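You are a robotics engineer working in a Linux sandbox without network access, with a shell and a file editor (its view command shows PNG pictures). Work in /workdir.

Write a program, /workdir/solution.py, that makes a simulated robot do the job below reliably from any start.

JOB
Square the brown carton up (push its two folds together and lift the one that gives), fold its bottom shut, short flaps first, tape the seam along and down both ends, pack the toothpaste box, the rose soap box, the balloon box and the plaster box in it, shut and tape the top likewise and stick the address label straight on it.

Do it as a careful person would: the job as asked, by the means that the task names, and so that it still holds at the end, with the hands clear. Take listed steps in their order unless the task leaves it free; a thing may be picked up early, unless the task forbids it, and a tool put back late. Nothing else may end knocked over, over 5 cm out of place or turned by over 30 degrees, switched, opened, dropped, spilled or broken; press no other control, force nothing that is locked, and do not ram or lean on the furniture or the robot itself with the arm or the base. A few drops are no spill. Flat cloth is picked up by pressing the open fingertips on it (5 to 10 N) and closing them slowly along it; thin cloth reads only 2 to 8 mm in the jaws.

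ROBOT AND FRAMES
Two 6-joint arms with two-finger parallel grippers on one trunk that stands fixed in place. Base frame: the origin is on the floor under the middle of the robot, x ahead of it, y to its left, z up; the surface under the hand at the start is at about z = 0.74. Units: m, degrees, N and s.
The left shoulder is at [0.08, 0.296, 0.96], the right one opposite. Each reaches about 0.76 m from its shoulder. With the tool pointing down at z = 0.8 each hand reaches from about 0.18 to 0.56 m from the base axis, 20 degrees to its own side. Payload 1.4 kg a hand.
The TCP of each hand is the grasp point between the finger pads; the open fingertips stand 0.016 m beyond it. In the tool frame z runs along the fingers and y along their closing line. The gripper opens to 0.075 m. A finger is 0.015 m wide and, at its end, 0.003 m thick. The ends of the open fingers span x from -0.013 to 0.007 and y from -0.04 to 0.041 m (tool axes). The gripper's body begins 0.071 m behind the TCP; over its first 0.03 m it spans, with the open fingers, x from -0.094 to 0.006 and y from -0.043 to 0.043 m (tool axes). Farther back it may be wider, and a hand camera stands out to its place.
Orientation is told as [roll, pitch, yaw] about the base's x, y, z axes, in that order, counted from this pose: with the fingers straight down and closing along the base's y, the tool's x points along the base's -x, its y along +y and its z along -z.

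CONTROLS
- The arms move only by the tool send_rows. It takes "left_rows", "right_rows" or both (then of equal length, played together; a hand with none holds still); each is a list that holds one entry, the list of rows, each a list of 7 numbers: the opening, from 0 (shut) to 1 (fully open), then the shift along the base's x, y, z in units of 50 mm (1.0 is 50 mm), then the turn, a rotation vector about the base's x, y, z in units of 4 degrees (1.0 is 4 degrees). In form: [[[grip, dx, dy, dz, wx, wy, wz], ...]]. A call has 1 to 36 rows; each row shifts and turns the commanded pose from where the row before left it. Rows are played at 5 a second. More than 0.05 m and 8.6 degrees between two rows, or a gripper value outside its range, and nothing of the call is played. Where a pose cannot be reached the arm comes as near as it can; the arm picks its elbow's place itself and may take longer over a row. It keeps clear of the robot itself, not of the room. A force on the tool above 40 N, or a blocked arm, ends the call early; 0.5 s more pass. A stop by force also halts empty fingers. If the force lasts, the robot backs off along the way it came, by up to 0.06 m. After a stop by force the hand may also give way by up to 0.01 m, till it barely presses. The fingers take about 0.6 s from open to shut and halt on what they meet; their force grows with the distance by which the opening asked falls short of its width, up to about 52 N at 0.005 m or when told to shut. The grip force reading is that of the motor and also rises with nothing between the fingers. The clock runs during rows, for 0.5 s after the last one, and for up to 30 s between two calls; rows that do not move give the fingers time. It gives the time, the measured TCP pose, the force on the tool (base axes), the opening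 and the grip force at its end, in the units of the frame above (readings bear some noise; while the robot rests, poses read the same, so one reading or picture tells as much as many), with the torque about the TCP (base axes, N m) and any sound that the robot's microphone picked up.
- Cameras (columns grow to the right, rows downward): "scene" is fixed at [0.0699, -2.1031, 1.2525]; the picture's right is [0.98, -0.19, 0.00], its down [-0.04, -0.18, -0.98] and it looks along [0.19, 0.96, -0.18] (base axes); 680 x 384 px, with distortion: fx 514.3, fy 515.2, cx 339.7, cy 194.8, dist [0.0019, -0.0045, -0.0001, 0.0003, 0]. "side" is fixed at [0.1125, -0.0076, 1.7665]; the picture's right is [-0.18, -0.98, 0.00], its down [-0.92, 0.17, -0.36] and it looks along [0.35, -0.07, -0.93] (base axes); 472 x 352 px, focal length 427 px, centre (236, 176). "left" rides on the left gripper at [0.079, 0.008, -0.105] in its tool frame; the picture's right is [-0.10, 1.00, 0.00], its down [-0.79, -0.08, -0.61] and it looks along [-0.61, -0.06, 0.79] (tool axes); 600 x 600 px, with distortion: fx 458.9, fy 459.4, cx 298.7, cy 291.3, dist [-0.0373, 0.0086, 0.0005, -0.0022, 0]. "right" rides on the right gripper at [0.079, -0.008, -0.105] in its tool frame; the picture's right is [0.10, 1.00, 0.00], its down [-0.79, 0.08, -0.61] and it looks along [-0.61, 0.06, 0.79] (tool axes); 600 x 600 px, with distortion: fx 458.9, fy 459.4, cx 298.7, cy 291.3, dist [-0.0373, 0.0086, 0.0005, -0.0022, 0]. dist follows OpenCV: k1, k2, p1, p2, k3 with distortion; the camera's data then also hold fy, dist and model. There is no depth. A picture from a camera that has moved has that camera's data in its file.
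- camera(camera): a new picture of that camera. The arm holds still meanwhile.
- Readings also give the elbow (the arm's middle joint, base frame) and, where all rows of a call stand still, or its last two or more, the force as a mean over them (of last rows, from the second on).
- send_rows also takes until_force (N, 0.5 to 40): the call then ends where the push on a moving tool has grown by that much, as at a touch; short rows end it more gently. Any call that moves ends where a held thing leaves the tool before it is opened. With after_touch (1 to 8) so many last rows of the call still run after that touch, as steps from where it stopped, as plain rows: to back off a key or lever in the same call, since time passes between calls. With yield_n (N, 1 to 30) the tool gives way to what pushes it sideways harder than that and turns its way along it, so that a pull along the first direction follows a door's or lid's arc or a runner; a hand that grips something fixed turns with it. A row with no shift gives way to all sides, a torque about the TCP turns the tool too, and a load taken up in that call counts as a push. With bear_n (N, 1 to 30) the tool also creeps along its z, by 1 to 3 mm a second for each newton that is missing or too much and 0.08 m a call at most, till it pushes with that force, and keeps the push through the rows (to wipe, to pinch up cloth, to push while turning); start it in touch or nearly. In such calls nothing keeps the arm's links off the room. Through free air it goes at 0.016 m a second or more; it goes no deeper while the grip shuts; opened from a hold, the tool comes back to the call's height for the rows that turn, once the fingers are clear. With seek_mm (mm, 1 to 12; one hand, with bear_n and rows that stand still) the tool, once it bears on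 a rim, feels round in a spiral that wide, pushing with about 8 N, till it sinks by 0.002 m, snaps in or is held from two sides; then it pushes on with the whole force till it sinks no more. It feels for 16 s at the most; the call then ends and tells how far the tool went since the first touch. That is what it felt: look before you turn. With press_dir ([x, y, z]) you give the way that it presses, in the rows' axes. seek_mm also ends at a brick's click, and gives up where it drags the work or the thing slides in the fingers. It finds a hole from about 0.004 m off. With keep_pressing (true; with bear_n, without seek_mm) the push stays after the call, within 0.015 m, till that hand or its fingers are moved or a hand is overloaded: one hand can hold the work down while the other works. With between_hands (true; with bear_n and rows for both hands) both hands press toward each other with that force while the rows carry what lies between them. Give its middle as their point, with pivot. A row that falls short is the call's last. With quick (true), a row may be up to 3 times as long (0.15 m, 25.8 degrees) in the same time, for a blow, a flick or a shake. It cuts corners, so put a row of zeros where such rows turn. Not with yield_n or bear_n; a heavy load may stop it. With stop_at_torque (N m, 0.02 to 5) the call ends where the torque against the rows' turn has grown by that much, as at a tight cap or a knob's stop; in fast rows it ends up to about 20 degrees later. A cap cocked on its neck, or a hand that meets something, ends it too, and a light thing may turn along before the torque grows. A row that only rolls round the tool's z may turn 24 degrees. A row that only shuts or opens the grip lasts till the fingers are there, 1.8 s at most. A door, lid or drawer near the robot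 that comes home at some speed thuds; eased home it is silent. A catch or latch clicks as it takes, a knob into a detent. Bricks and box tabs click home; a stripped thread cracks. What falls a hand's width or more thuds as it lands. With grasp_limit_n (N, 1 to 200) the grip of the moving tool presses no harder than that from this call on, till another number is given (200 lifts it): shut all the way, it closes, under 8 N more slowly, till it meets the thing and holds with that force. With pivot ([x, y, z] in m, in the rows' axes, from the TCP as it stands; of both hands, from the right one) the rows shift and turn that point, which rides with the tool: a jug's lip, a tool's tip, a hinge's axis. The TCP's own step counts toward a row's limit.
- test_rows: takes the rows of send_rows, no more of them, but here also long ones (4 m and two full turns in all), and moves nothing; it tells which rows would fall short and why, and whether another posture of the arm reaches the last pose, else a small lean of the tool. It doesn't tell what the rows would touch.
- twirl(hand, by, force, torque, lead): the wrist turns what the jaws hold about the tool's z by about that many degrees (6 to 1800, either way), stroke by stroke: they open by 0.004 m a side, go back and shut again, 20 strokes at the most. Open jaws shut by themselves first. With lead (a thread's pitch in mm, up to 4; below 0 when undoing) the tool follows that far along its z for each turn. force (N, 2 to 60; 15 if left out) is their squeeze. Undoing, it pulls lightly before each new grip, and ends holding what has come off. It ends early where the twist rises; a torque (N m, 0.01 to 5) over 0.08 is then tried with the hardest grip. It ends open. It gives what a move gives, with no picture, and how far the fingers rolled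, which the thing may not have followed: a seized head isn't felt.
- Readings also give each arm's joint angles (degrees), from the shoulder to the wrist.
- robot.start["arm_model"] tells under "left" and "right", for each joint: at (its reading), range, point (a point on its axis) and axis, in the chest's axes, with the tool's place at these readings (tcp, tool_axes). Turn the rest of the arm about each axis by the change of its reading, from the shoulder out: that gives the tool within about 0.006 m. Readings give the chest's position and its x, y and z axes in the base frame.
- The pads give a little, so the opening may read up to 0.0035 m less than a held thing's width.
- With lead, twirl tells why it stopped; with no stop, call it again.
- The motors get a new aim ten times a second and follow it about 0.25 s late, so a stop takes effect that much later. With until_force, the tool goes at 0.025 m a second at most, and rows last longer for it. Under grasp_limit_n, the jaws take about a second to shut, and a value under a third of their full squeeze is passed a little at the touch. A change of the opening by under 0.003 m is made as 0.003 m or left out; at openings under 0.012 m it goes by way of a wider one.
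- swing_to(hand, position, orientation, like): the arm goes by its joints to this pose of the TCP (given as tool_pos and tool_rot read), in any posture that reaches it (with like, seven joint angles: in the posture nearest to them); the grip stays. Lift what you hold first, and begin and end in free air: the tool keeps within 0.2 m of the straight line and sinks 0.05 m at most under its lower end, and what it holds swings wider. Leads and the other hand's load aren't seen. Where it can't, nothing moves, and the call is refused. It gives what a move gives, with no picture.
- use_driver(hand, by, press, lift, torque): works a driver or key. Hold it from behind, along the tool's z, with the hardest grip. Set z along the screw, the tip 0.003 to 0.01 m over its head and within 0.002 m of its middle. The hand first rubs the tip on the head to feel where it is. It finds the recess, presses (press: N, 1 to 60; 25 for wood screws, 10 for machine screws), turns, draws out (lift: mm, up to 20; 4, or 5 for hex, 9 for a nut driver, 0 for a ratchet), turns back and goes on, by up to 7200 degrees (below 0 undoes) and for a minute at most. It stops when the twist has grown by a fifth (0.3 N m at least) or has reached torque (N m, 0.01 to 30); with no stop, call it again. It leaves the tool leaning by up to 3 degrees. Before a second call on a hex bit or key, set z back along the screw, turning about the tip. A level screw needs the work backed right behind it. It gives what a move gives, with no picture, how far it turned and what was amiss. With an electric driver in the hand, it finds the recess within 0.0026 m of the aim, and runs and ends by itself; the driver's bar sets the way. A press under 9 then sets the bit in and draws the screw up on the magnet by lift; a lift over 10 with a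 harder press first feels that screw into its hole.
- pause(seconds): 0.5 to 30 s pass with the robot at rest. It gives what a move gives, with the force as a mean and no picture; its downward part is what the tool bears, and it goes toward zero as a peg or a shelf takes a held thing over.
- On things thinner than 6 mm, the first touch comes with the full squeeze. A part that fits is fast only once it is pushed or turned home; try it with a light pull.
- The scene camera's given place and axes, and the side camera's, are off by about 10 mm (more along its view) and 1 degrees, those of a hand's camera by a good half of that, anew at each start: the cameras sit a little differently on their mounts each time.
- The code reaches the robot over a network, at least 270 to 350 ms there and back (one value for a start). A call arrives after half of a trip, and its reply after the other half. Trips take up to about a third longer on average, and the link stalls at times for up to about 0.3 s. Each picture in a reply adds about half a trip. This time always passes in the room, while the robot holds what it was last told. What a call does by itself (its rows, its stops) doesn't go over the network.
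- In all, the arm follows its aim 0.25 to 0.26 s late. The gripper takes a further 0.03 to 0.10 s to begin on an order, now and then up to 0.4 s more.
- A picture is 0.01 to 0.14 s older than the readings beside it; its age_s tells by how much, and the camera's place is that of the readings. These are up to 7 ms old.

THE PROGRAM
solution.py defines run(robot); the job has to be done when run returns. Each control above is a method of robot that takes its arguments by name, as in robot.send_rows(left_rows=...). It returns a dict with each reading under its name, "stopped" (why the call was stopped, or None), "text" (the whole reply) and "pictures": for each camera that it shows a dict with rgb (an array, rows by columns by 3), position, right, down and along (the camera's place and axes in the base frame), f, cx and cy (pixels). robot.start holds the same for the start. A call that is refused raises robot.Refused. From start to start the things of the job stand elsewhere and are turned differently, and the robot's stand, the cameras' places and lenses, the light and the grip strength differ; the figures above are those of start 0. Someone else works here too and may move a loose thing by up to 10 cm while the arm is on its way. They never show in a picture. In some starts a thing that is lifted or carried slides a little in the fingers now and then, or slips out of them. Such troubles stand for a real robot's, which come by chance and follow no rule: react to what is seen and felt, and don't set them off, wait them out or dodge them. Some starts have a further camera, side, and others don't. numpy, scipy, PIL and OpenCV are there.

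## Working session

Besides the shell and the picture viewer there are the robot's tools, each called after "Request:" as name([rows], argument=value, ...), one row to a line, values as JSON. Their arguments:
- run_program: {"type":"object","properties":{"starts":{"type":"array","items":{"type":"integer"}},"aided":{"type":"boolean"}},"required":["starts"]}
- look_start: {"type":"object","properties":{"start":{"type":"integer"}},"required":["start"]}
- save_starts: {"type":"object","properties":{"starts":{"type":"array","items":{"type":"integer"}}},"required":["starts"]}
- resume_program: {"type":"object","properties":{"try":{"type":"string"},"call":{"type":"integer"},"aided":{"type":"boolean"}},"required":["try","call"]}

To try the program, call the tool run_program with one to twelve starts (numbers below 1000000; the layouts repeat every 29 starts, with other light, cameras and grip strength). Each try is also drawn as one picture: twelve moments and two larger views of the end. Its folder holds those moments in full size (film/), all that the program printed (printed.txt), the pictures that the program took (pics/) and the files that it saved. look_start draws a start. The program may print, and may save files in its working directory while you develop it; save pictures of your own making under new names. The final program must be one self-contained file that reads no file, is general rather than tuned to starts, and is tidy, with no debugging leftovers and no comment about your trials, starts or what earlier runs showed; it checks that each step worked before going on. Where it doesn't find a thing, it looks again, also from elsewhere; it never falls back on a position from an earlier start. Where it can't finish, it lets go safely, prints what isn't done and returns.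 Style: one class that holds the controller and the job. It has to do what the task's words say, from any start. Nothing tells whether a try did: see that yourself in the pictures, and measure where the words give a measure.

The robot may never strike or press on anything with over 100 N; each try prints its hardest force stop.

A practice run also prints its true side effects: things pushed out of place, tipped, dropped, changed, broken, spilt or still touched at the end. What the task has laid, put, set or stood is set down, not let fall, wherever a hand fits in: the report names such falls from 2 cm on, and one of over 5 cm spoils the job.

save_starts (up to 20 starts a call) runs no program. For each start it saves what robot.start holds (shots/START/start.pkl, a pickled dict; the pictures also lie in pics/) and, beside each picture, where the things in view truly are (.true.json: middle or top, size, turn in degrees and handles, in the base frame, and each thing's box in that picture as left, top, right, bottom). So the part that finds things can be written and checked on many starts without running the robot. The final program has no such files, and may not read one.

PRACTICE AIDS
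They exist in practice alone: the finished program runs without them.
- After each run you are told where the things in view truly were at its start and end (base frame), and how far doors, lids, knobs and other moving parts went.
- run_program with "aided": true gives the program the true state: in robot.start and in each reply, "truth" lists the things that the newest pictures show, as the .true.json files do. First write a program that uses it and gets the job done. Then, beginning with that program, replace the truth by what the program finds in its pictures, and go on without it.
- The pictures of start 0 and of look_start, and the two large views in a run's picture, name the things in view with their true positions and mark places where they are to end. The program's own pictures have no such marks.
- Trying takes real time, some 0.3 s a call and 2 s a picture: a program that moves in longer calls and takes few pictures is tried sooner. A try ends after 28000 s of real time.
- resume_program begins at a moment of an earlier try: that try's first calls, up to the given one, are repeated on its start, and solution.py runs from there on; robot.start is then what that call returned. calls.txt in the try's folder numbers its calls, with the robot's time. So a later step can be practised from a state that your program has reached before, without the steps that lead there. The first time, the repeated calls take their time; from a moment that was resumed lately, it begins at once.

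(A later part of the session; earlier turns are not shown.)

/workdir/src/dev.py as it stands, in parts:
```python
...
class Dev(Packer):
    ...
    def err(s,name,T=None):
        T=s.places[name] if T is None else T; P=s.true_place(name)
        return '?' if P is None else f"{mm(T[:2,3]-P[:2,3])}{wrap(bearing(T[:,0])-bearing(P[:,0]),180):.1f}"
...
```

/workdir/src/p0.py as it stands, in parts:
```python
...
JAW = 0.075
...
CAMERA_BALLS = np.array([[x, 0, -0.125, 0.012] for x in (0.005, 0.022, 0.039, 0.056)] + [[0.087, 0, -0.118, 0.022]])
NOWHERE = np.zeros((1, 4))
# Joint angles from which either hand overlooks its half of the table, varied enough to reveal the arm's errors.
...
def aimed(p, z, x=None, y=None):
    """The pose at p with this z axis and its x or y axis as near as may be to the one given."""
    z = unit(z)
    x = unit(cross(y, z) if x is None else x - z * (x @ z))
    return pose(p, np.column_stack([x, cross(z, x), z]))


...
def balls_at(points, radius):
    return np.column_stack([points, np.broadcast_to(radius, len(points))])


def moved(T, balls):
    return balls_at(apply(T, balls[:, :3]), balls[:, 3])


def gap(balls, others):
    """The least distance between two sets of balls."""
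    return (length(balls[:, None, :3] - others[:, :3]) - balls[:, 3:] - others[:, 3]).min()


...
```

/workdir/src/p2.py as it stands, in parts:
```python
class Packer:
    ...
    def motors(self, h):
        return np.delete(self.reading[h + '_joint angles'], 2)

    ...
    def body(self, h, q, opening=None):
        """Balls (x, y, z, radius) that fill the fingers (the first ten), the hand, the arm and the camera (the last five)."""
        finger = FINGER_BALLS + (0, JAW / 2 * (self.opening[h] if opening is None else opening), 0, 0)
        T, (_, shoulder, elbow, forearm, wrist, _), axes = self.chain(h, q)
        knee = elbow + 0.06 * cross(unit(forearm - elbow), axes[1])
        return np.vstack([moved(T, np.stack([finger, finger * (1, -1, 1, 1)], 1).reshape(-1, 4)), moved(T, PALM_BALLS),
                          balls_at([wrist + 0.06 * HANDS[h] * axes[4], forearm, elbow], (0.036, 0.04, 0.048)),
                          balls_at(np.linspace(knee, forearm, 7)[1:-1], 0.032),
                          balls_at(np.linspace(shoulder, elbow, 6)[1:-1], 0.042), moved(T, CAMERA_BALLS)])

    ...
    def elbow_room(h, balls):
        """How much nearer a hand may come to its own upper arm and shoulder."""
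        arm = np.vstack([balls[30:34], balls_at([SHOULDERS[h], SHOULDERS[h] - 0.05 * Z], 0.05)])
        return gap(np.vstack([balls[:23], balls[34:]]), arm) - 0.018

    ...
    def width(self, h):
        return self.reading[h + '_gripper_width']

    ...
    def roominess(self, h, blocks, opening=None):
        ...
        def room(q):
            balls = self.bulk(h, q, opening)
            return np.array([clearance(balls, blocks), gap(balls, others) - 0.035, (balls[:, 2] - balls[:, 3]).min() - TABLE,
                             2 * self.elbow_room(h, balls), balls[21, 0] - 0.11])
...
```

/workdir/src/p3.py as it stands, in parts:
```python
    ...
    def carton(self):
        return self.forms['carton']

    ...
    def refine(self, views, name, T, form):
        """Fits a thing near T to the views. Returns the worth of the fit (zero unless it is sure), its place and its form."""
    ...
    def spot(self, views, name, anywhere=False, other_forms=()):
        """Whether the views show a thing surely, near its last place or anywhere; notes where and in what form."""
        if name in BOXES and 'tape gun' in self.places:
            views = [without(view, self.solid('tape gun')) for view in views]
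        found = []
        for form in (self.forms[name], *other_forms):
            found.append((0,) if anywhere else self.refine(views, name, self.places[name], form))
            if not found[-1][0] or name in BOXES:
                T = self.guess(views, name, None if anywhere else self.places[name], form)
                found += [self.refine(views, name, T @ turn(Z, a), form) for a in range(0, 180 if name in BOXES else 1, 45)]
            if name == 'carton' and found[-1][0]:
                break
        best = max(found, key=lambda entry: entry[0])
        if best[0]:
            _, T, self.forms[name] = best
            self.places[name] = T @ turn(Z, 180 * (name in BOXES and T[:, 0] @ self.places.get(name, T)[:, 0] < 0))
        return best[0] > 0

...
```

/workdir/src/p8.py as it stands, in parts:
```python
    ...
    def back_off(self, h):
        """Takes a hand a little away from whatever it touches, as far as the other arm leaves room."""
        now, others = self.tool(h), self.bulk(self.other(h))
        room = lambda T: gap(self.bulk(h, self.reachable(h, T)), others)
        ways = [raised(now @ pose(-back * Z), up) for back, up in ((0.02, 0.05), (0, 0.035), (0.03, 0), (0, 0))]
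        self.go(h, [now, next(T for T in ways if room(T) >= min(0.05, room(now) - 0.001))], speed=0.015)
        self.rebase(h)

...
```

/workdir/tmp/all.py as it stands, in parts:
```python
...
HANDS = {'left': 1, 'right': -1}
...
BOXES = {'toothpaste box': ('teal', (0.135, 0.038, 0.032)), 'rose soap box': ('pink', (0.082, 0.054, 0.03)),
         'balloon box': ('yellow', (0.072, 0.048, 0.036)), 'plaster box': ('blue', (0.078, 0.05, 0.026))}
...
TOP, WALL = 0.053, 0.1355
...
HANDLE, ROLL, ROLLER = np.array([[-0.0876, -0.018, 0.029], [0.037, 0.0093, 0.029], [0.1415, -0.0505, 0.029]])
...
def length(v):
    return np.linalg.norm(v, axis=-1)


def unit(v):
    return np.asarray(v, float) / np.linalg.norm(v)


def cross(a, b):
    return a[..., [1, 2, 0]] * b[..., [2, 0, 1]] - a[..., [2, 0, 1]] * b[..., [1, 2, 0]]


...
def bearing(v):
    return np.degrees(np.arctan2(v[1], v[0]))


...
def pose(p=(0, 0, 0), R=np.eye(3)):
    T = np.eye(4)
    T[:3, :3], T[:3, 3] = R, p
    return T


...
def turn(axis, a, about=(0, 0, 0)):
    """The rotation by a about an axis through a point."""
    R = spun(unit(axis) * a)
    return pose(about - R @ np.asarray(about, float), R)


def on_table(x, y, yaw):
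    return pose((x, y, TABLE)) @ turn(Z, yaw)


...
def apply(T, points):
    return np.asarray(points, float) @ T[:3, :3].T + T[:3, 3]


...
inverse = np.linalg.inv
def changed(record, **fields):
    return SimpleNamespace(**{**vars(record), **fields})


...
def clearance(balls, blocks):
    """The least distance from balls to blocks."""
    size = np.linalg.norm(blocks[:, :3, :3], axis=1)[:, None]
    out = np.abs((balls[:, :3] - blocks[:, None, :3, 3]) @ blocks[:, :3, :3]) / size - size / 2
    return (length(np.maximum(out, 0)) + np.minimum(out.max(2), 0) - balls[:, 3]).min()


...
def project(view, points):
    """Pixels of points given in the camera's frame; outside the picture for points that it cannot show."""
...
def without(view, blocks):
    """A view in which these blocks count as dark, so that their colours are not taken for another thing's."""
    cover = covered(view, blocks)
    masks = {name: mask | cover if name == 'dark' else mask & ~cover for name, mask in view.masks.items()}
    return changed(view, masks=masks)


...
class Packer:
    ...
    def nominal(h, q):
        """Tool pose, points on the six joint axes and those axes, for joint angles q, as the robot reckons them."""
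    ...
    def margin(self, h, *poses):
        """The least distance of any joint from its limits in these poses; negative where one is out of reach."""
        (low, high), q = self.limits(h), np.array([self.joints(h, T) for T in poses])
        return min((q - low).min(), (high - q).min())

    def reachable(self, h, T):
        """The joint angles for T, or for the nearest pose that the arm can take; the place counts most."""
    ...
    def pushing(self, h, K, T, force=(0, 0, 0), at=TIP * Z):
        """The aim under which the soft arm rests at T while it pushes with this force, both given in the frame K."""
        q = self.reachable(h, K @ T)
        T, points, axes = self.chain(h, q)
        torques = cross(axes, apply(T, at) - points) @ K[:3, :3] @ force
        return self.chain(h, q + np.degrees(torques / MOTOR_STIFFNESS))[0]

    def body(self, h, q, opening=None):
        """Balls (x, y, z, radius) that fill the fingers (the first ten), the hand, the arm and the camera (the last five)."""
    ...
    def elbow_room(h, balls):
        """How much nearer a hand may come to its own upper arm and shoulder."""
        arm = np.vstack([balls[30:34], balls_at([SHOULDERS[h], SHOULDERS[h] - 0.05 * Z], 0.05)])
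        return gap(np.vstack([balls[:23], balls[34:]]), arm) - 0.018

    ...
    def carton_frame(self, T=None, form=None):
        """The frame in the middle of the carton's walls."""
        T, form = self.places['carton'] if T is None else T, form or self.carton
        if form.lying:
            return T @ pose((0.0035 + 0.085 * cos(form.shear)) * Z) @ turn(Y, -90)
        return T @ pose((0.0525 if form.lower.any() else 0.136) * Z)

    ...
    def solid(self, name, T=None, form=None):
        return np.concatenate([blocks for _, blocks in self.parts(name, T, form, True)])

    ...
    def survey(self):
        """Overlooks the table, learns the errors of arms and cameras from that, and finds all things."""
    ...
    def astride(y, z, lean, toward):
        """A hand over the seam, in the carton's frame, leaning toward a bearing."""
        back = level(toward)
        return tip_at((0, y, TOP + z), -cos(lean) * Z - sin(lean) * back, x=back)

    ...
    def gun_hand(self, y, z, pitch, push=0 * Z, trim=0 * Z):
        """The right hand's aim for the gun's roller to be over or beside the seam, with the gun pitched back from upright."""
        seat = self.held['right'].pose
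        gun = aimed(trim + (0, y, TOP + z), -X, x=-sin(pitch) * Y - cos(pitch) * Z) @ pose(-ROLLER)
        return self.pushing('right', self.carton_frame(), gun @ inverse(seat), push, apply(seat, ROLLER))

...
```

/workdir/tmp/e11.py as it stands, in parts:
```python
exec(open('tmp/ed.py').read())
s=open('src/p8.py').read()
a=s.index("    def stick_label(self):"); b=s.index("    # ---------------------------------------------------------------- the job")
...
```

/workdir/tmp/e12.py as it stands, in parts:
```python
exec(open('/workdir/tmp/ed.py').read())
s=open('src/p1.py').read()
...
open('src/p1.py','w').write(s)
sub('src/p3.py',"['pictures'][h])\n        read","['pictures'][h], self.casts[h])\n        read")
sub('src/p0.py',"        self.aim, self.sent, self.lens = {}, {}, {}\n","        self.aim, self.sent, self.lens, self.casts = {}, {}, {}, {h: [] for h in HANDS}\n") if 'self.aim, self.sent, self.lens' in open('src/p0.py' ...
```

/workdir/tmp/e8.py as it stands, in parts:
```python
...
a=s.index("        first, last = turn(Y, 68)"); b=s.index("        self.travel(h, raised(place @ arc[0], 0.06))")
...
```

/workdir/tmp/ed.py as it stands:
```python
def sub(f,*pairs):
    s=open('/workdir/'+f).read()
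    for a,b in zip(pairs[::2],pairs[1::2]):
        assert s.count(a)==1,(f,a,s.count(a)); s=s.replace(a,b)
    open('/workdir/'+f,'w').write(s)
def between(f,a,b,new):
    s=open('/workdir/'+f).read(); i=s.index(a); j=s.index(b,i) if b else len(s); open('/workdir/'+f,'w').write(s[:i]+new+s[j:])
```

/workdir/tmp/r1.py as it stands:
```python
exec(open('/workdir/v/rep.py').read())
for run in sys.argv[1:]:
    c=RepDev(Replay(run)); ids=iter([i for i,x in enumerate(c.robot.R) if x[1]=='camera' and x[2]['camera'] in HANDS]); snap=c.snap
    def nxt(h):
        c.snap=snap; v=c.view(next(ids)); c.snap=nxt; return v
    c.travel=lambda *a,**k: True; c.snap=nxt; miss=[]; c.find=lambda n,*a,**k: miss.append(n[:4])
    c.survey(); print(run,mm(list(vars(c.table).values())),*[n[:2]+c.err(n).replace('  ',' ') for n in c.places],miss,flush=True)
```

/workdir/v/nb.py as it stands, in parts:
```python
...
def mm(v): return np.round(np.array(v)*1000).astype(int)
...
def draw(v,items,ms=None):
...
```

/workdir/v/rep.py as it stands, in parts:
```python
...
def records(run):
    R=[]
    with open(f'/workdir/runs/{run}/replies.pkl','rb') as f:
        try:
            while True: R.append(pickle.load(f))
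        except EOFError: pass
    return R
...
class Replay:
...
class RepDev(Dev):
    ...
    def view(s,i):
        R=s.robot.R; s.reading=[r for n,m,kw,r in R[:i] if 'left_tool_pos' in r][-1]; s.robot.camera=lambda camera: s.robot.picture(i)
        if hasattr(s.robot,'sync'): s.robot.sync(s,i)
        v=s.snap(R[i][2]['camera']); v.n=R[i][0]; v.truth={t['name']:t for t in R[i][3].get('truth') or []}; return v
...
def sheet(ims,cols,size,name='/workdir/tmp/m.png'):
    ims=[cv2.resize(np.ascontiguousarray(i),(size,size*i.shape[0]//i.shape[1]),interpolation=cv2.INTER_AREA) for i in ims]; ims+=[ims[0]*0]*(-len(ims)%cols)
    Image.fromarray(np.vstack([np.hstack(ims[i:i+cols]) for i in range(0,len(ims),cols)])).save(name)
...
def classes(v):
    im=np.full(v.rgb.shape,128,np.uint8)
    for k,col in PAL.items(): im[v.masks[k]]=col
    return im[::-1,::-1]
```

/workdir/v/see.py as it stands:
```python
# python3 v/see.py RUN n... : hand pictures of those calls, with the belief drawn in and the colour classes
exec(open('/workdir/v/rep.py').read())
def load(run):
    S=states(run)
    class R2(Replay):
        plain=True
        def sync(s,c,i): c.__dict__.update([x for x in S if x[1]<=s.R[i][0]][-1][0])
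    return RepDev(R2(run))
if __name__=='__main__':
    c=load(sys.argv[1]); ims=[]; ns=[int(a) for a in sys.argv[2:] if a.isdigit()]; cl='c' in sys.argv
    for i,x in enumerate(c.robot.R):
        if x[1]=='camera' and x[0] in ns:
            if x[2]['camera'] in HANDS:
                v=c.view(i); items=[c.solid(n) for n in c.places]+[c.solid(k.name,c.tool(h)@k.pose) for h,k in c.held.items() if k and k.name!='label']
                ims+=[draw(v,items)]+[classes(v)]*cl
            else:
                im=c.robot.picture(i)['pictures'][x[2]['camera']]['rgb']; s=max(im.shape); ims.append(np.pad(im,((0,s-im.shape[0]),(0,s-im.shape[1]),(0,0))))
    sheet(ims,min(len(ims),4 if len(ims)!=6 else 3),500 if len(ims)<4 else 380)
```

```bash
cd /workdir; cat > tmp/u6.py <<'E'
exec(open('/workdir/v/rep.py').read())
last=None
for n,m,kw,r in records(sys.argv[1]):
    for t in r.get('truth') or []:
        if sys.argv[2] in t['name']:
            o=(*mm(t.get('centre',t.get('top'))).tolist(),round(t.get('yaw',0)),t.get('tilt'))
            if last is None or max(abs(a-b) for a,b in zip(o[:4],last[:4]))>2: print(n,o,end='; ')
            last=o
print()
E
python3 tmp/u6.py 089_start17 plaster\ box | cut -c1-600; python3 tmp/u6.py 087_start13 address | cut -c1-200; sed -n 1,6p runs/087_start13/log.txt | cut -c1-150
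cat > tmp/u7.py <<'E'
exec(open('/workdir/v/rep.py').read())
run,name=sys.argv[1:3]
c=RepDev(Replay(run)); ids=iter([i for i,x in enumerate(c.robot.R) if x[1]=='camera' and x[2]['camera'] in HANDS]); snap=c.snap
def nxt(h):
    c.snap=snap; v=c.view(next(ids)); c.snap=nxt; return v
c.travel=lambda *a,**k: True; c.snap=nxt; c.find=lambda n,*a,**k: 0
c.survey(); ims=[]
for v in c.views:
    p=project(v,apply(inverse(v.camera),c.places[name][None,:3,3]+.03*Z))[0]
    if (abs(p-300)<260).all():
        x,y=np.clip(p.astype(int)-110,0,380); a=draw(v,[c.solid(name)]); b=classes(v); ims+=[a[y:y+220,x:x+220],b[y:y+220,x:x+220]]
sheet(ims[:12],6,220)
E
python3 tmp/u7.py 087_start13 label
```

```text
0 (377, -353, 753, -103, 0); 69 (375, -352, 812, -103, 0); 70 (249, -372, 813, 62, 0); 71 (248, -371, 798, 61, 0); 77 (251, -371, 867, 61, 1); 79 (375, -354, 814, -104, 0); 80 (374, -353, 775, -103, 0); 81 (375, -353, 753, -103, 0); 91 (374, -352, 813, -103, 0); 92 (251, -369, 812, 61, 1); 94 (250, -369, 797, 61, 1); 100 (251, -370, 865, 61, 1); 102 (373, -352, 813, -103, 0); 104 (373, -352, 776, -103, 0); 105 (372, -353, 753, -103, 0); 115 (370, -352, 811, -103, 0); 116 (249, -369, 813, 61, 0); 118 (249, -369, 798, 61, 0); 124 (251, -370, 866, 61, 0); 126 (371, -355, 812, -103, 0); 128 (371, 
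0 (605, 196, 815, -119, 0); 524 (605, 196, 818, -119, 0); 525 (596, 197, 847, -119, 35); 526 (589, 201, 917, -119, 50); 527 (414, -127, 927, -178, 52); 531 (412, -121, 857, -178, 0); 534 (412, -118, 8
== 0 find the things #0 t0
  cal 3693 [array([-0.3,  0. ,  0. , -0.6,  0.4, -0.1]), array([-0.4,  0. ,  0.3, -0.8, -2.5,  1.8])]
   [ 260  800 -700  510] cart tape labe toot rose ball plas
== 1 make room #28 t67
   #55 tape gun [ 543 -387] 5 err [1 4]-0.1 sd 0.5 0.2 n 124 ev 0.97
   #57 tape gun [ 541 -387] 5 err [-1  4]0.3 sd 0.7 0.2 n 42 ev 0.96
```

View /workdir/tmp/m.png

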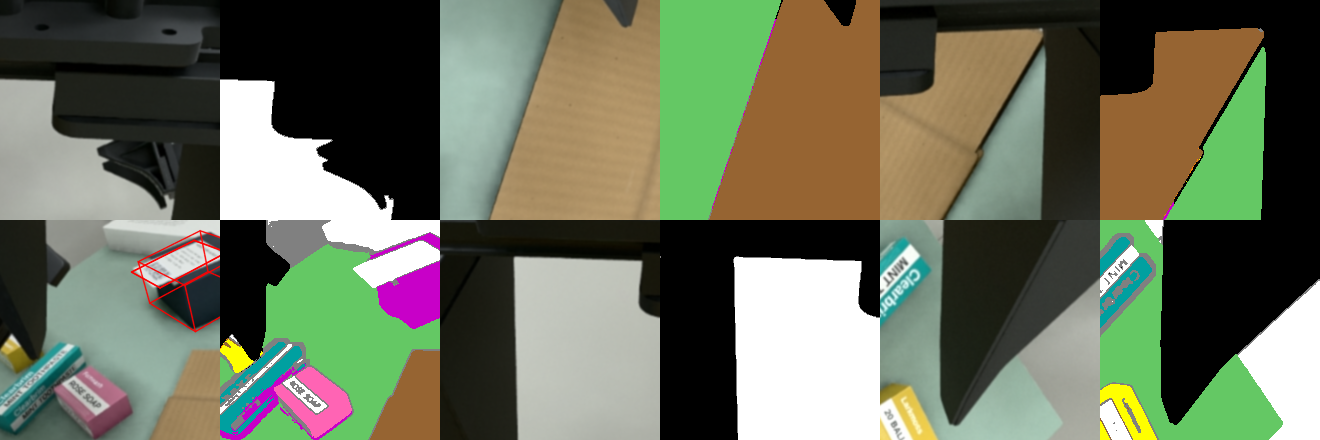

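```bash
cd /workdir; grep -h " label \[" runs/08[79]*/log.txt | cut -c1-100; cat > tmp/u7.py <<'E'
exec(open('/workdir/v/rep.py').read())
run,name=sys.argv[1:3]
c=RepDev(Replay(run)); ids=iter([i for i,x in enumerate(c.robot.R) if x[1]=='camera' and x[2]['camera'] in HANDS]); snap=c.snap
def nxt(h):
    c.snap=snap; v=c.view(next(ids)); c.snap=nxt; return v
c.travel=lambda *a,**k: True; c.snap=nxt; c.find=lambda n,*a,**k: 0
c.note=lambda n,*a: n==name and print(n,c.err(n,a[0]),a[1]*(1000,1000,1),a[2],round(a[3],2))
c.survey(); ims=[]
for v in c.views:
    p=project(v,apply(inverse(v.camera),c.places[name][None,:3,3]+.03*Z))[0]
    if (abs(p-300)<290).all():
        x,y=np.clip(p.astype(int)-90,0,420); a=cv2.resize(draw(v,[c.solid(name)]),(600,600)); b=cv2.resize(classes(v),(600,600)); ims+=[a[y:y+180,x:x+180],b[y:y+180,x:x+180]]
sheet(ims[:16],8,180)
E
python3 tmp/u7.py 089_start17 "plaster box"
```

```text
   #558 label [628 336] -4 err [11 -2]0.7 sd 0.5 0.3 n 93 ev 0.91
   #561 label [630 337] -5 err [13 -1]0.4 sd 0.7 0.4 n 60 ev 0.95
   #581 label [-2  2] -0.3217584471448059 64
   #582 label [589 282] -13 err [3 2]1.1 sd 0.4 0.4 n 72 ev 0.93
   #585 label [590 281] -14 err [4 1]-0.1 sd 0.4 0.4 n 55 ev 0.93
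   #605 label [0 0] -0.9799961637887526 64
   #518 label [604 201] -28 err [-1  5]0.7 sd 0.5 0.3 n 94 ev 0.93
   #521 label [602 203] -28 err [-3  7]0.6 sd 0.4 0.3 n 79 ev 0.94
   #541 label [-4 -4] -0.7089830720358594 64
   #535 label [496 419] -7 err [ 6 -2]-0.1 sd 0.3 0.3 n 100 ev 0.96
   #538 label [496 421] -7 err [6 0]-0.0 sd 0.4 0.4 n 81 ev 0.92
   #558 label [1 1] 1.505693046391836 62
   #554 label [485 314] 6 err [2 1]-0.6 sd 0.3 0.3 n 74 ev 0.90
   #557 label [484 312] 6 err [ 1 -1]-0.6 sd 0.4 0.4 n 81 ev 0.93
   #577 label [-2 -2] 0.9590832168408046 64
   #615 label [647 271] 7 err [-1  0]-0.3 sd 0.4 0.3 n 79 ev 0.90
   #618 label [654 274] 7 err [6 3]0.1 sd 0.5 0.5 n 53 ev 0.97
   #638 label [ 3 -1] 0.8537698245148146 64
   #537 label [649 255] -26 err [-2  0]-0.4 sd 0.4 0.3 n 117 ev 0.94
   #540 label [650 256] -26 err [-1  1]-0.2 sd 0.4 0.4 n 56 ev 0.93
   #562 label [-2 -2] 0.27253567942463874 64
   #555 label [551 297] 34 err [-4 -2]-0.3 sd 0.3 0.3 n 85 ev 0.96
   #558 label [555 299] 34 err [0 0]-0.1 sd 0.7 0.3 n 69 ev 0.95
   #580 label [-3  2] -0.11302092250669213 64
plaster box [ 8 43]-0.5 [1.4 0.8 2. ] 54 0.78
plaster box [-3 24]41.7 [2.1 1.  3.3] 10 0.6
plaster box [20 29]89.1 [0.8 2.  3.7] 25 0.54
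plaster box [20 37]-40.0 [1.  1.2 2.3] 21 0.62
```

View /workdir/tmp/m.png

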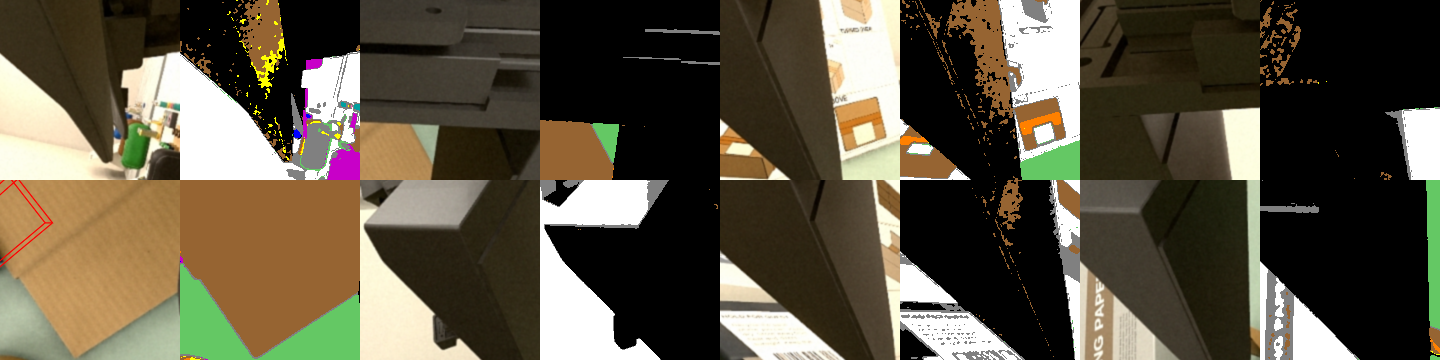

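```bash
cd /workdir; sed -i 's/x,y=np.clip(p.astype(int)-90,0,420)/x,y=np.clip((600-p).astype(int)-90,0,420)/' tmp/u7.py; python3 tmp/u7.py 089_start17 "plaster box" >/dev/null; sed -n 68,160p src/p1.py | cut -c1-150
```

```text
def without(view, blocks):
    """A view in which these blocks count as dark, so that their colours are not taken for another thing's."""
    cover = covered(view, blocks)
    masks = {name: mask | cover if name == 'dark' else mask & ~cover for name, mask in view.masks.items()}
    return changed(view, masks=masks)


def hidden(rays, blocks, reach=np.inf):
    """Which rays from the origin meet a block within `reach` times their length."""
    into = inverse(blocks)
    along = np.einsum('kij,nj->nki', into[:, :3, :3], rays) + 1e-12
    ends = (np.array([-0.5, 0.5])[:, None, None, None] - into[:, :3, 3]) / along
    return (np.maximum(ends.min(0).max(-1), 0) < np.minimum(ends.max(0).min(-1), reach)).any(1)


def placed(blocks, index, places):
    return np.einsum('nij,nj->ni', blocks[index, :3, :3], places) + blocks[index, :3, 3]


def edges(view, blocks, colour, radius):
    """Matches the outline of blocks (in the camera's frame) with the border of a colour, within `radius` pixels.

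    Returns for each match the block, the place on it, and the normal of the plane of sight that it should lie in.
    """
    outline = []
    for i, (B, eye) in enumerate(zip(blocks, inverse(blocks)[:, :3, 3])):
        for ends in CUBE_EDGES:
            if (ends.sum(0) * eye > 0.5).sum() == 1:
                a, b = apply(B, ends)
                normal, n = unit(cross(a, b)), int(length(b - a) / 0.006 + 0.4)
                normal *= -np.sign(normal @ B[:3, 3])
                outline += [(i, *(ends[0] + (k + 0.5) / n * (ends[1] - ends[0])), *normal) for k in range(n)]
    outline = np.reshape(outline, (-1, 7))
    rays = placed(blocks, outline[:, 0].astype(int), outline[:, 1:4])
    rays /= length(rays)[:, None]
    keep = (project(view, rays) > 0).all(1) & ~hidden(rays + 2 * outline[:, 4:] / view.f[0], blocks)
    index, places, out, rays = outline[keep, 0].astype(int), outline[keep, 1:4], outline[keep, 4:], rays[keep]
    if not keep.any():
        return index, places, out
    steps = np.arange(-radius - 4, radius + 5)
    pixels = project(view, rays[:, None] + steps[:, None] * out[:, None] / view.f[0])
    own, other = sample(view.masks[colour], pixels), 1 - sample(view.masks[colour] | unclear(view, colour), pixels, 1)
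    border = np.min([own[:, :-8], own[:, 1:-7], other[:, 7:-1], other[:, 8:]], 0) > 0.7
    first, rows = np.argmin(np.where(border, np.abs(steps[4:-4]), 1e3), 1), np.arange(len(index))[:, None]
    middle = np.clip(first + own[rows, first[:, None] + np.arange(9)].sum(1).astype(int), 3, len(steps) - 4)
    across = sample(view.rgb, pixels)[rows, middle[:, None] + np.arange(-3, 4)]
    across -= across[:, -1:]
    share = np.einsum('nkc,nc->nk', across, across[:, 0]) / (length(across[:, :1]) ** 2 + 1e-6)
    offset, keep = steps[middle] - 3.5 + np.clip(share, 0, 1).sum(1), border.any(1)
    return index[keep], places[keep], (out - offset[:, None] / view.f[0] * rays)[keep]


def fit(views, model, spread, radii, start=()):
    """Fits model(x), which gives the cameras' poses and a list of (colour, blocks), to the colour borders in the views.

    x is expected within `spread` of zero; `start` is a guess at its first entries. Returns x, its uncertainty and the
    number of matches that agree with it.
    """
    spread = np.asarray(spread, float)
    x, nudges = np.r_[start, np.zeros(len(spread) - len(start))] / spread, 1e-3 * np.eye(len(spread))

    def misses(x):
        cameras, parts = model(x * spread)
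        cameras, rows = inverse(cameras), [np.zeros(0)]
        for i, j, (index, places, normals) in matches:
            points = apply(cameras[i], placed(parts[j][1], index, places))
            rows.append(views[i].f[0] * (points * normals).sum(1) / length(points))
        return np.concatenate(rows)

    for radius in radii:
        cameras, parts = model(x * spread)
        matches = [(i, j, edges(view, inverse(cameras[i]) @ blocks, colour, radius))
                   for i, view in enumerate(views) for j, (colour, blocks) in enumerate(parts)]
        matches = [match for match in matches if len(match[2][0])]
        miss, change, scale = misses(x), np.zeros(len(x)), radius / 4
        slopes = np.column_stack([(misses(x + nudge) - miss) / 1e-3 for nudge in nudges])
        for _ in range(8):
            weights = 1 / (scale ** 2 + (miss + slopes @ change) ** 2) / 9
            doubt = inverse(slopes.T * weights @ slopes + np.eye(len(x)))
            change = -doubt @ (slopes.T * weights @ miss + x)
        x += change
    return x * spread, np.sqrt(np.diag(doubt)) * spread, (np.abs(miss + slopes @ change) < 1.5).sum()
```

View /workdir/tmp/m.png

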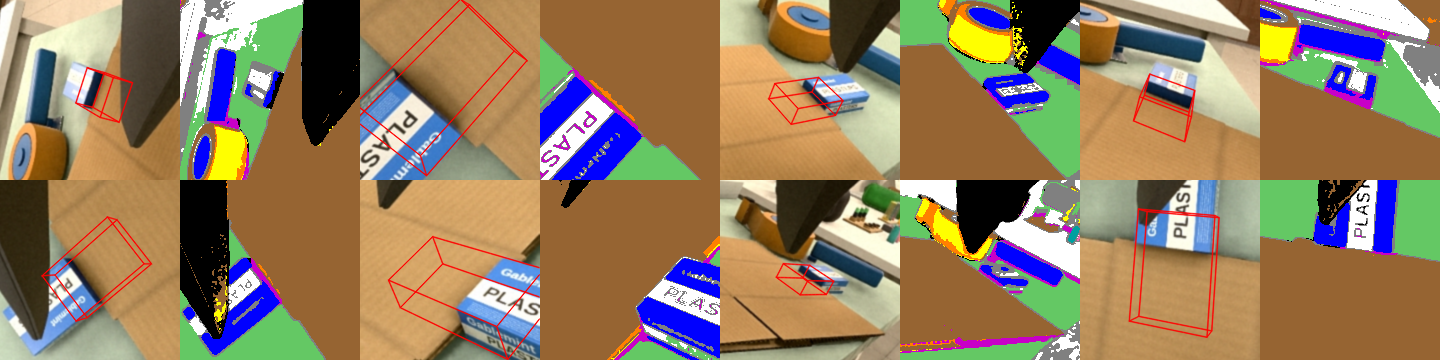

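```bash
cd /workdir; cat > tmp/e13.py <<'E'
exec(open('/workdir/tmp/ed.py').read())
sub('src/p3.py',"""            views = [without(view, self.solid('tape gun')) for view in views]
""","""            views = [without(view, self.solid('tape gun')) for view in views]
            for masks in (view.masks for view in views if self.carton.shear > 80):
                masks['green'] |= masks['brown'] & ~masks['yellow'] & ~masks['dark']
""","""found += [self.refine(views, name, T @ turn(Z, a), form) for a in range(0, 180 if name in BOXES else 1, 45)]""",
"""turns = (0, 45, 90, 135) if name in BOXES else (0, 12, -12) if name == 'label' else (0,)
                found += [self.refine(views, name, T @ turn(Z, a), form) for a in turns]""")
E
python3 tmp/e13.py
(python3 tmp/r1.py 089_start17 087_start13 087_start1 087_start4 > tmp/o1.txt 2>&1 &  python3 tmp/r1.py 087_start10 087_start14 089_start19 089_start39 > tmp/o2.txt 2>&1; wait); cat tmp/o1.txt tmp/o2.txt
```

```text
089_start17 [ 260  800 -700  510] ca[ 0 -3]-0.4 ta[-3 -3]-0.3 la[ 5 -2]-0.4 to[5 0]-0.3 ro[ 4 -2]-0.4 ba[ 5 -1]-0.5 pl[-2 -3]-1.4 []
087_start13 [ 260  800 -700  520] ca[0 4]0.4 ta[1 6]0.0 la[-1 6]0.6 to[-2 5]-0.1 ro[-2 4]0.1 ba[-3 5]0.5 pl[1 3]1.3 []
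087_start1 [ 310  800 -540  660] ca[10 -2]0.1 ta[ 9 -2]-0.7 la[11 -2]0.2 to[12 -1]0.0 ro[11 -2]-0.4 ba[12 -1]-1.1 pl[10 -1]-0.4 []
087_start4 [ 260  800 -590  610] ca[1 0]-0.2 ta[0 0]-0.3 la[2 1]-0.5 to[2 0]-0.7 ro[1 0]0.5 ba[2 0]-0.4 pl[0 0]0.3 []
087_start10 [ 300  800 -540  680] ca[1 8]1.2 ta[7 8]1.1 la[-4 10]0.7 to[-4 7]1.6 ro[-3 8]0.4 ba[-6 7]0.1 pl[6 7]0.9 []
087_start14 [ 260  790 -550  660] ca[ 4 -2]-0.2 ta[ 3 -1]0.3 la[ 6 -1]0.3 ro[ 6 -1]-0.2 ba[ 7 -1]-0.3 pl[ 3 -2]-0.5 ['toot']
089_start19 [ 350  800 -700  510] ca[-2 -1]-0.1 ta[-2 -1]-0.1 la[-2 -1]-0.2 to[-2 -1]-0.1 ro[-2 -1]0.4 ba[-1 -1]0.1 pl[-2 -2]-0.6 []
089_start39 [ 300  800 -550  680] ca[1 7]1.1 ta[7 8]1.2 la[-3 10]1.0 to[-3 6]1.6 ro[-3 7]0.2 ba[-6 6]0.1 pl[5 6]0.8 []
```

```bash
cd /workdir; cat > tmp/u8.py <<'E'
exec(open('/workdir/v/see.py').read().split("if __name__")[0])
import pickle
D=pickle.load(open('tmp/bd.pkl','rb')); c=load('089_start39')
for h in HANDS: c.bases[h]=np.eye(4)
def frame(h,q):
    T,(S,sh,el,fo,wr,_),ax=Packer.nominal(h,q); x=unit(fo-el); return pose(el,np.column_stack([x,ax[1],cross(x,ax[1])]))
F={h:np.array([frame(h,d[i]) for d in D]) for i,h in enumerate(HANDS)}
B0={h:np.array([np.delete(c.body(h,d[i],(.5,.3)[i]),range(23,30),0) for d in D]) for i,h in enumerate(HANDS)}
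def fore(x,mode,side):
    el,kn,a,b,en=x[:4],x[4:8],x[8:12],x[12:16],x[16:20]
    P=np.vstack([el,kn,np.linspace(a,b,5),en])
    if mode=='sym': P=np.vstack([P,P*(1,-1,1,1)])
    if mode=='mir': P=P*(1,side,1,1)
    return P
def gaps(x,mode):
    B={}
    for h in HANDS:
        P=fore(x,mode,HANDS[h]); p=np.einsum('nij,kj->nki',F[h][:,:3,:3],P[:,:3])+F[h][:,None,:3,3]
        b=B0[h].copy(); b[:,-1,3]+=x[21]; b[:,-5:-1,3]+=x[22]
        B[h]=np.concatenate([b,np.concatenate([p,np.broadcast_to(P[:,3:],(len(p),len(P),1))],2)],1)
    L,R=B.values(); G=length(L[:,:,None,:3]-R[:,None,:,:3])-L[:,:,None,3]-R[:,None,:,3]
    return G.reshape(len(G),-1).min(1)-x[20]
x0=np.array([0,.02,0,.04, .06,.02,.06,.04, .08,0,.055,.032, .22,0,.01,.032, .252,.01,0,.04, .01,0,0])
for mode in ('sym','mir','same'):
    r=least_squares(lambda x: np.r_[gaps(x,mode)/.003,(x-x0)/np.r_[20*[.03],.003,.01,.01]],x0,loss='soft_l1',max_nfev=25); g=gaps(r.x,mode)
    print(mode,np.percentile(g*1000,[0,2,10,50,90,98,100]).round(),mm(r.x[:20].reshape(-1,4)).tolist(),mm(r.x[20:]))
E
time python3 tmp/u8.py
```

```text
sym [-11.  -8.  -5.  -0.   5.  10.  18.] [[-1, 34, 4, 40], [53, 25, 54, 42], [96, 6, 32, 23], [215, 0, 9, 44], [242, 10, -2, 40]] [  7  -7 -13]
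mir [-11.  -9.  -5.  -0.   5.  10.  34.] [[-2, 30, 3, 44], [56, 27, 56, 41], [96, -1, 31, 26], [226, 6, 7, 49], [250, 3, 2, 33]] [  6  -7 -13]
same [-12.  -9.  -5.  -0.   5.  12.  20.] [[-1, -28, 3, 44], [53, -24, 55, 42], [81, 5, 35, 27], [238, -4, 3, 45], [263, 24, 0, 44]] [  7  -6 -14]
real	0m31.120s
user	0m29.063s
sys	0m1.973s
```

```bash
cd /workdir; grep -n -E "balls\[|\[:-5|\]\[10:\]|\[30:34\]" src/p*.py v/job.py v/sim.py | cut -c1-150; cat > tmp/e14.py <<'E'
exec(open('/workdir/tmp/ed.py').read())
sub('src/p0.py',"NOWHERE = np.zeros((1, 4))","""FOREARM_BALLS = np.array([[0, y, 0.004, 0.04] for y in (-0.034, 0.034)] + [[0.053, y, 0.054, 0.042] for y in (-0.025, 0.025)]
                         + [*np.linspace((0.096, 0, 0.032, 0.029), (0.215, 0, 0.009, 0.044), 5), (0.242, 0, 0, 0.048)])
NOWHERE = np.zeros((1, 4))""")
sub('src/p2.py',"""        knee = elbow + 0.06 * cross(unit(forearm - elbow), axes[1])
""","","""                          balls_at([wrist + 0.06 * HANDS[h] * axes[4], forearm, elbow], (0.036, 0.04, 0.048)),
                          balls_at(np.linspace(knee, forearm, 7)[1:-1], 0.032),
""","""                          balls_at([wrist + 0.06 * HANDS[h] * axes[4]], 0.036),
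                          moved(aimed(elbow, cross(forearm - elbow, axes[1]), y=axes[1]), FOREARM_BALLS),
""","balls[30:34]","balls[33:37]","balls[34:]","balls[37:]","gap(balls, others) - 0.035","gap(balls, others) - 0.015")
sub('src/p8.py',"min(0.05, room(now) - 0.001)","min(0.035, room(now) - 0.001)")
E
python3 tmp/e14.py; cat > tmp/u9.py <<'E'
exec(open('/workdir/v/see.py').read().split("if __name__")[0])
import glob
for d in sorted(glob.glob('runs/08[0179]_start*')):
    c=load(d[5:]); o=[]; ok=[]
    for h in HANDS: c.bases[h]=np.eye(4)
    for i,(n,m,kw,r) in enumerate(c.robot.R):
        if m=='send_rows':
            c.reading=r; L,R=[c.body(h,c.motors(h),c.width(h)/JAW) for h in HANDS]
            (o if 'other arm' in r['text'] else ok).append(int(gap(L,R)*1000))
    print(d[5:],'refused',o[:8],'ok',sorted(ok)[:4])
E
python3 tmp/u9.py
```

```text
src/p0.py:181:    return balls_at(apply(T, balls[:, :3]), balls[:, 3])
src/p0.py:186:    return (length(balls[:, None, :3] - others[:, :3]) - balls[:, 3:] - others[:, 3]).min()
src/p0.py:192:    out = np.abs((balls[:, :3] - blocks[:, None, :3, 3]) @ blocks[:, :3, :3]) / size - size / 2
src/p0.py:193:    return (length(np.maximum(out, 0)) + np.minimum(out.max(2), 0) - balls[:, 3]).min()
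src/p2.py:132:        arm = np.vstack([balls[30:34], balls_at([SHOULDERS[h], SHOULDERS[h] - 0.05 * Z], 0.05)])
src/p2.py:133:        return gap(np.vstack([balls[:23], balls[34:]]), arm) - 0.018
src/p2.py:225:            return np.array([clearance(balls, blocks), gap(balls, others) - 0.035, (balls[:, 2] - balls[:, 3]).min() - TABLE,
src/p2.py:226:                             2 * self.elbow_room(h, balls), balls[21, 0] - 0.11])
src/p2.py:286:                least = min(least, clearance(balls, blocks), (balls[4:, 2] - balls[4:, 3]).min() - TABLE, self.elbow_room(h, balls))
src/p3.py:48:        balls = np.vstack([self.body(k, self.joints(k, self.tool(k)))[:-5 if k == h else None] for k in HANDS])
src/p3.py:134:        balls = balls[balls[:, 2] > 0.03]
src/p3.py:136:        along = np.clip(rays @ balls[:, :3].T / length(rays)[:, None] ** 2, 0, 1)
src/p3.py:137:        free = (length(along[..., None] * rays[:, None] - balls[:, :3]) > 1.1 * balls[:, 3]).all(1)
src/p4.py:186:        return balls[balls[:, 2] - balls[:, 3] < TABLE + 0.09]
src/p6.py:126:                room = min(room, 0.045 + clearance(true[0][10:] - (0, 0, 0.04, 0), self.solid('carton')))
080_start0 refused [5, 4, 4, 4, 4] ok [4, 4, 4, 4]
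080_start13 refused [5, 5, 5, 6, 6] ok [5, 6, 6, 6]
080_start22 refused [] ok [4, 21, 53, 60]
080_start26 refused [] ok [12, 14, 35, 52]
080_start6 refused [2, 2, 2, 2, 2] ok [2, 2, 2, 2]
080_start8 refused [5, 5, 5, 5, 5] ok [5, 5, 5, 5]
081_start1 refused [] ok [14, 14, 25, 25]
081_start2 refused [] ok [4, 6, 10, 11]
081_start4 refused [7, 7, 6, 6] ok [6, 6, 6, 6]
081_start5 refused [] ok [15, 17, 25, 27]
081_start7 refused [] ok [9, 9, 14, 17]
081_start8 refused [] ok [0, 13, 45, 59]
087_start1 refused [] ok [14, 17, 28, 30]
087_start10 refused [11, 1, 1] ok [-3, 0, 8, 11]
087_start12 refused [] ok [14, 16, 23, 25]
087_start13 refused [] ok [8, 10, 11, 14]
087_start14 refused [] ok [14, 16, 23, 24]
087_start4 refused [] ok [13, 14, 25, 25]
087_start7 refused [] ok [10, 16, 20, 21]
087_start8 refused [] ok [12, 14, 24, 27]
089_start15 refused [] ok [10, 10, 11, 12]
089_start16 refused [] ok [8, 13, 14, 36]
089_start17 refused [] ok [61, 72, 83, 90]
089_start18 refused [] ok [10, 13, 15, 15]
089_start19 refused [] ok [9, 10, 22, 23]
089_start20 refused [] ok [5, 7, 19, 20]
089_start36 refused [10, 9, 17, 12] ok [9, 9, 10, 11]
089_start39 refused [14, 15, 13, 14] ok [0, 13, 13, 14]
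```

```bash
cd /workdir; cat > tmp/t5.py <<'E'
exec(open('/workdir/v/see.py').read().split("if __name__")[0])
from scipy.optimize import differential_evolution as de
run,call=sys.argv[1],int(sys.argv[2])
c=load(run); i=[i for i,x in enumerate(c.robot.R) if x[0]==call][0]; c.robot.sync(c,i); c.reading=c.robot.R[i][3]
print(mm(c.places['carton'][:2,3]),bearing(c.places['carton'][:,0]), mm(c.held['right'].pose[:3,3]),mm(apply(c.held['right'].pose,ROLLER)))
def arm(h,aims,op=None):
    return np.vstack([c.body(h,c.reachable(h,T),op) for T in aims])
def f(x,show=0):
    cx,cy,yaw,pitch,hx,y,lean,swing,roll=x; c.places['carton']=on_table(cx,cy,yaw); K=c.carton_frame()
    gs=[c.gun_hand(WALL,-0.017,pitch,-7*Y),c.gun_hand(WALL,-0.06,pitch-10,-7*Y),c.gun_hand(.16,-0.05,pitch-10)]
    hs=[c.pushing('left',K,pose(hx*X)@c.astride(y,z,lean,90+swing)@turn(Z,roll),-p*Z) for z,p in((.04,0),(0,25))]
    m1,m2=c.margin('right',*gs),c.margin('left',*hs)
    m3=c.margin('right',c.gun_hand(-.16,-.05,-3),c.gun_hand(-WALL,-.05,-3,7*Y),c.gun_hand(-.19,.04,-3),*[c.gun_hand(a,.012,b) for a,b in((-.112,3),(-.07,3),(-.035,20),(0,40),(.045,55),(.09,68),(.145,68))])
    if min(m1,m2,m3+3)<0: return .02-min(m1,m2,m3+3)/1000
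    R,L=arm('right',gs),arm('left',hs,.5); n=len(L)//2
    G=moved(gs[0]@c.held['right'].pose,c.held['right'].balls); g=min(gap(L,R[:n]),gap(L[n:],R)); gg=gap(L,G); top=clearance(L[n+10:],c.solid('carton',form=changed(c.carton,upper=np.full(4,90))))
    ch=clearance(np.vstack([L,R])[:,:],np.array(c.furniture[1:2])); er=min(c.elbow_room('left',L[:n]),c.elbow_room('left',L[n:]))
    if show:
        D=length(L[:,None,:3]-R[:,:3])-L[:,3:]-R[:,3]; k=np.unravel_index(D.argmin(),D.shape)
        print(np.round(x*[1e3,1e3,1,1,1e3,1e3,1,1,1]),'gap',mm(g),(int(k[0]%n),int(k[1]%n)),'m',int(m1),int(m2),int(m3),mm([gg,top,ch,er]),flush=True)
    return -min(g,.025+m1/400,.025+m2/400,.03+m3/400,top+.025,ch+.02,er+.03,gg+.01)
BB=[[(.46,.4601),(-.12,-.1199),(5,5.01),(76,90),(0,1e-4),(-.08,.08),(10,58),(-15,120),(-90,90)],
[(.46,.4601),(-.12,-.1199),(5,5.01),(76,90),(-.06,.06),(-.08,.1),(10,65),(-15,120),(-90,90)],
[(.40,.56),(-.25,-.02),(-20,40),(76,90),(0,1e-4),(-.08,.08),(10,58),(-15,120),(-90,90)],
[(.46,.56),(-.25,-.02),(-20,40),(76,90),(-.06,.06),(-.08,.1),(10,58),(-15,120),(-90,90)]]
for k in sys.argv[3:]:
    r=de(f,BB[int(k)],popsize=8,maxiter=60,seed=1,polish=False,tol=0); f(r.x,1)
E
(python3 tmp/t5.py 089_start39 234 0 2 > tmp/o1.txt 2>&1 & python3 tmp/t5.py 089_start39 234 1 3 > tmp/o2.txt 2>&1; wait); cat tmp/o1.txt tmp/o2.txt
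```

```text
Still running in the background as job /tmp/bash_jobs.1000/d1173effa4cd (pid 16354).
```

```bash
cd /workdir; awk '/== 4 /,0' runs/089_start18/log.txt | cut -c1-175 | head -48; cat tmp/o1.txt tmp/o2.txt
```

```text
== 4 fold the bottom shut #211 t543
   #215 carton [419 -71] -2 err [12 -2]-0.5 sd 0.4 0.1 n 387 ev 1.00
     form -2 [-3 -3  0  0] bbf:-2 fbf:-0 lbf:0 ltf:-0 rbf:0 rtf:0 rw:91
   #218 carton [418 -71] -2 err [11 -2]-0.4 sd 1.8 0.1 n 80 ev 1.00
   #218 confirm carton 0.99 79.65921231491036 [-1  0] 0.1
   #227 carton [ 453 -108] -2 err [12 -2]-0.2 sd 0.3 0.1 n 460 ev 1.00
     form -1 [-2  0  0 -1] bbf:-1 fbf:-0 lbf:0 ltf:-0 rbf:0 rtf:0 rw:92
   #231 carton [ 452 -106] -2 err [11  0]-0.5 sd 1.6 0.1 n 182 ev 1.00
   #231 confirm carton 1.00 180.89764033055852 [0 2] -0.3
   #233 shorts l tip[490 -25 895] F[0 0 5] w0 r tip[ 482 -189  894] F[0 1 4] w0 bbf:-1 btf:1 fbf:-0 lbf:131 ltf:-0 rbf:132
   #238 bridge l tip[486 -36 917] F[ 2 -1  2] w0 r tip[446 -55 914] F[ 0 -1  3] w1 bbf:-1 fbf:-0 ftf:0 lbf:106 ltf:-0 rbf:107
   #242 lean l tip[503 -19 960] F[4 0 5] w3 r tip[446 -55 915] F[0 0 2] w1 bbf:47 fbf:-0 ftf:2 lbf:101 ltf:-0 rbf:106
   #247 near l tip[471 -21 960] F[1 0 5] w32 r tip[ 412 -115  925] F[ 1  5 21] w0 bbf:46 fbf:90 ftf:5 lbf:90 ltf:-0 rbf:90
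   #249 far l tip[471 -20 935] F[-1  1 17] w56 r tip[ 411 -115  925] F[ 0  5 18] w0 bbf:55 fbf:90 ftf:5 lbf:90 ltf:-0 rbf:90
   #256 carton [ 441 -118] 14 err [11 -1]-0.1 sd 0.3 0.1 n 377 ev 0.96
     form -1 [58 86 51 83] bbf:30 fbf:52 ftf:2 lbf:87 ltf:-0 rbf:88 rw:91
== 5 tape the bottom #256 t657
   #258 tape gun [ 380 -542] 40 err [10 -5]-0.4 sd 0.5 0.4 n 102 ev 0.86
   #262 carton [ 442 -116] 14 err [12  2]-0.4 sd 0.3 0.2 n 224 ev 0.95
     form -1 [75 85 51 83] bbf:30 fbf:52 ftf:2 lbf:87 ltf:-0 rbf:88 rw:91
   #266 carton [ 440 -116] 14 err [10  1]0.1 sd 0.9 0.1 n 246 ev 0.94
   #266 confirm carton 0.93 217.57406369153975 [-2 -1] 0.5
   #269 drag [17  1] [-1 -3]
   #270 drag [ 3 -1] [-3 -1]
   #271 drag [ 1 -1] [-2 -1]
   !! #271 reach left -13 [ 453  -41 1022] [ 36  57  13  85  64 -43]
   #276 carton [ 481 -115] 7 err [12 -1]-0.4 sd 0.3 0.2 n 327 ev 0.97
     form -2 [76 83 51 82] bbf:23 fbf:53 lbf:88 ltf:-0 rbf:89 rtf:0 rw:92
   #279 tape gun [ 381 -542] 39 err [11 -5]-0.8 sd 0.4 0.2 n 41 ev 1.00
   #279 confirm tape gun 1.00 40.86720656493883 [ 1 -1] -0.4
   #286 carton [ 483 -116] 7 err [15 -2]-0.3 sd 0.7 0.2 n 197 ev 0.98
   #286 gauge [ 7 -1 -2] [ 4.4 -0.8 -0.4] sd [1.4 2.8 1.1] [0.5 0.6 1.4] 146
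   #289 cross 86 [ 0. 55. 60. 15.] 46
   #290 roll [-160  -50] miss [2 2 0] [ 0  0 -2] true [ -10 -161  -40] C[ 5 -4]-0.8
   #292 roll [-136  -50] miss [0 7 1] [ 1 -7 -3] true [  -9 -137  -39] C[ 5 -4]-0.8
   #294 roll [-136   -6] miss [-11  53   8] [-2  0 -5] true [-23 -79  13] C[ 6 -4]-1.5
   #296 roll [-112   28] miss [10  8  1] [ 1  0 -3] true [  -2 -104   39] C[ 5 -4]-0.8
   #298 roll [-112   12] miss [-10   7 -12] [0 0 2] true [ -16 -105   12] C[ 5 -4]-0.8
   #300 roll [-70  12] miss [  4   8 -14] [ 0 -1  5] true [ -2 -65  12] C[ 5 -4]-0.8
   #302 roll [-70  12] miss [  0   5 -17] [2 0 8] true [ -3 -64  12] C[ 6 -4]-0.6
   #306 roll [-35  12] miss [  3   8 -14] [ 1 -2 10] true [ -4 -25  12] C[ 6 -4]-0.8
   #308 roll [ 0 12] miss [  5   7 -10] [-1 -2  6] true [-6  9 11] C[ 6 -4]-0.6
   #310 roll [45 12] miss [ 2 11 -8] [-1 -3  4] true [-9 57 12] C?
   #312 roll [90 12] miss [ 2 11 -8] [-1 -3  5] true [ -9 102  11] C?
   #314 roll [145  12] miss [  0  39 -45] [ 1  5 -5] true [-10 188 -32] C?
   #316 roll [150 -12] miss [-7  8 -9] [-2 -5 -3] true [-18 161 -20] C?
   #319 carton [ 492 -118] 8 err ? sd 0.8 0.2 n 162 ev 0.97
   #319 gauge [-4  2  4] [-0.3  0.   0.9] sd [0.7 2.3 0.8] [0.9 0.7 1.2] 48
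[ 464 -122] 9.876415546234316 [ 53 -18  22] [193  31 -16]
[ 460. -120.    5.   90.    0.    5.   34.   50.   14.] gap 35 (23, 26) m 16 10 26 [ 28  27  -3 157]
[ 464 -122] 9.876415546234316 [ 53 -18  22] [193  31 -16]
[ 460. -120.    5.   90.    8.   34.   25.   47.   14.] gap 24 (23, 26) m 16 1 26 [ 15  41  -3 126]
```

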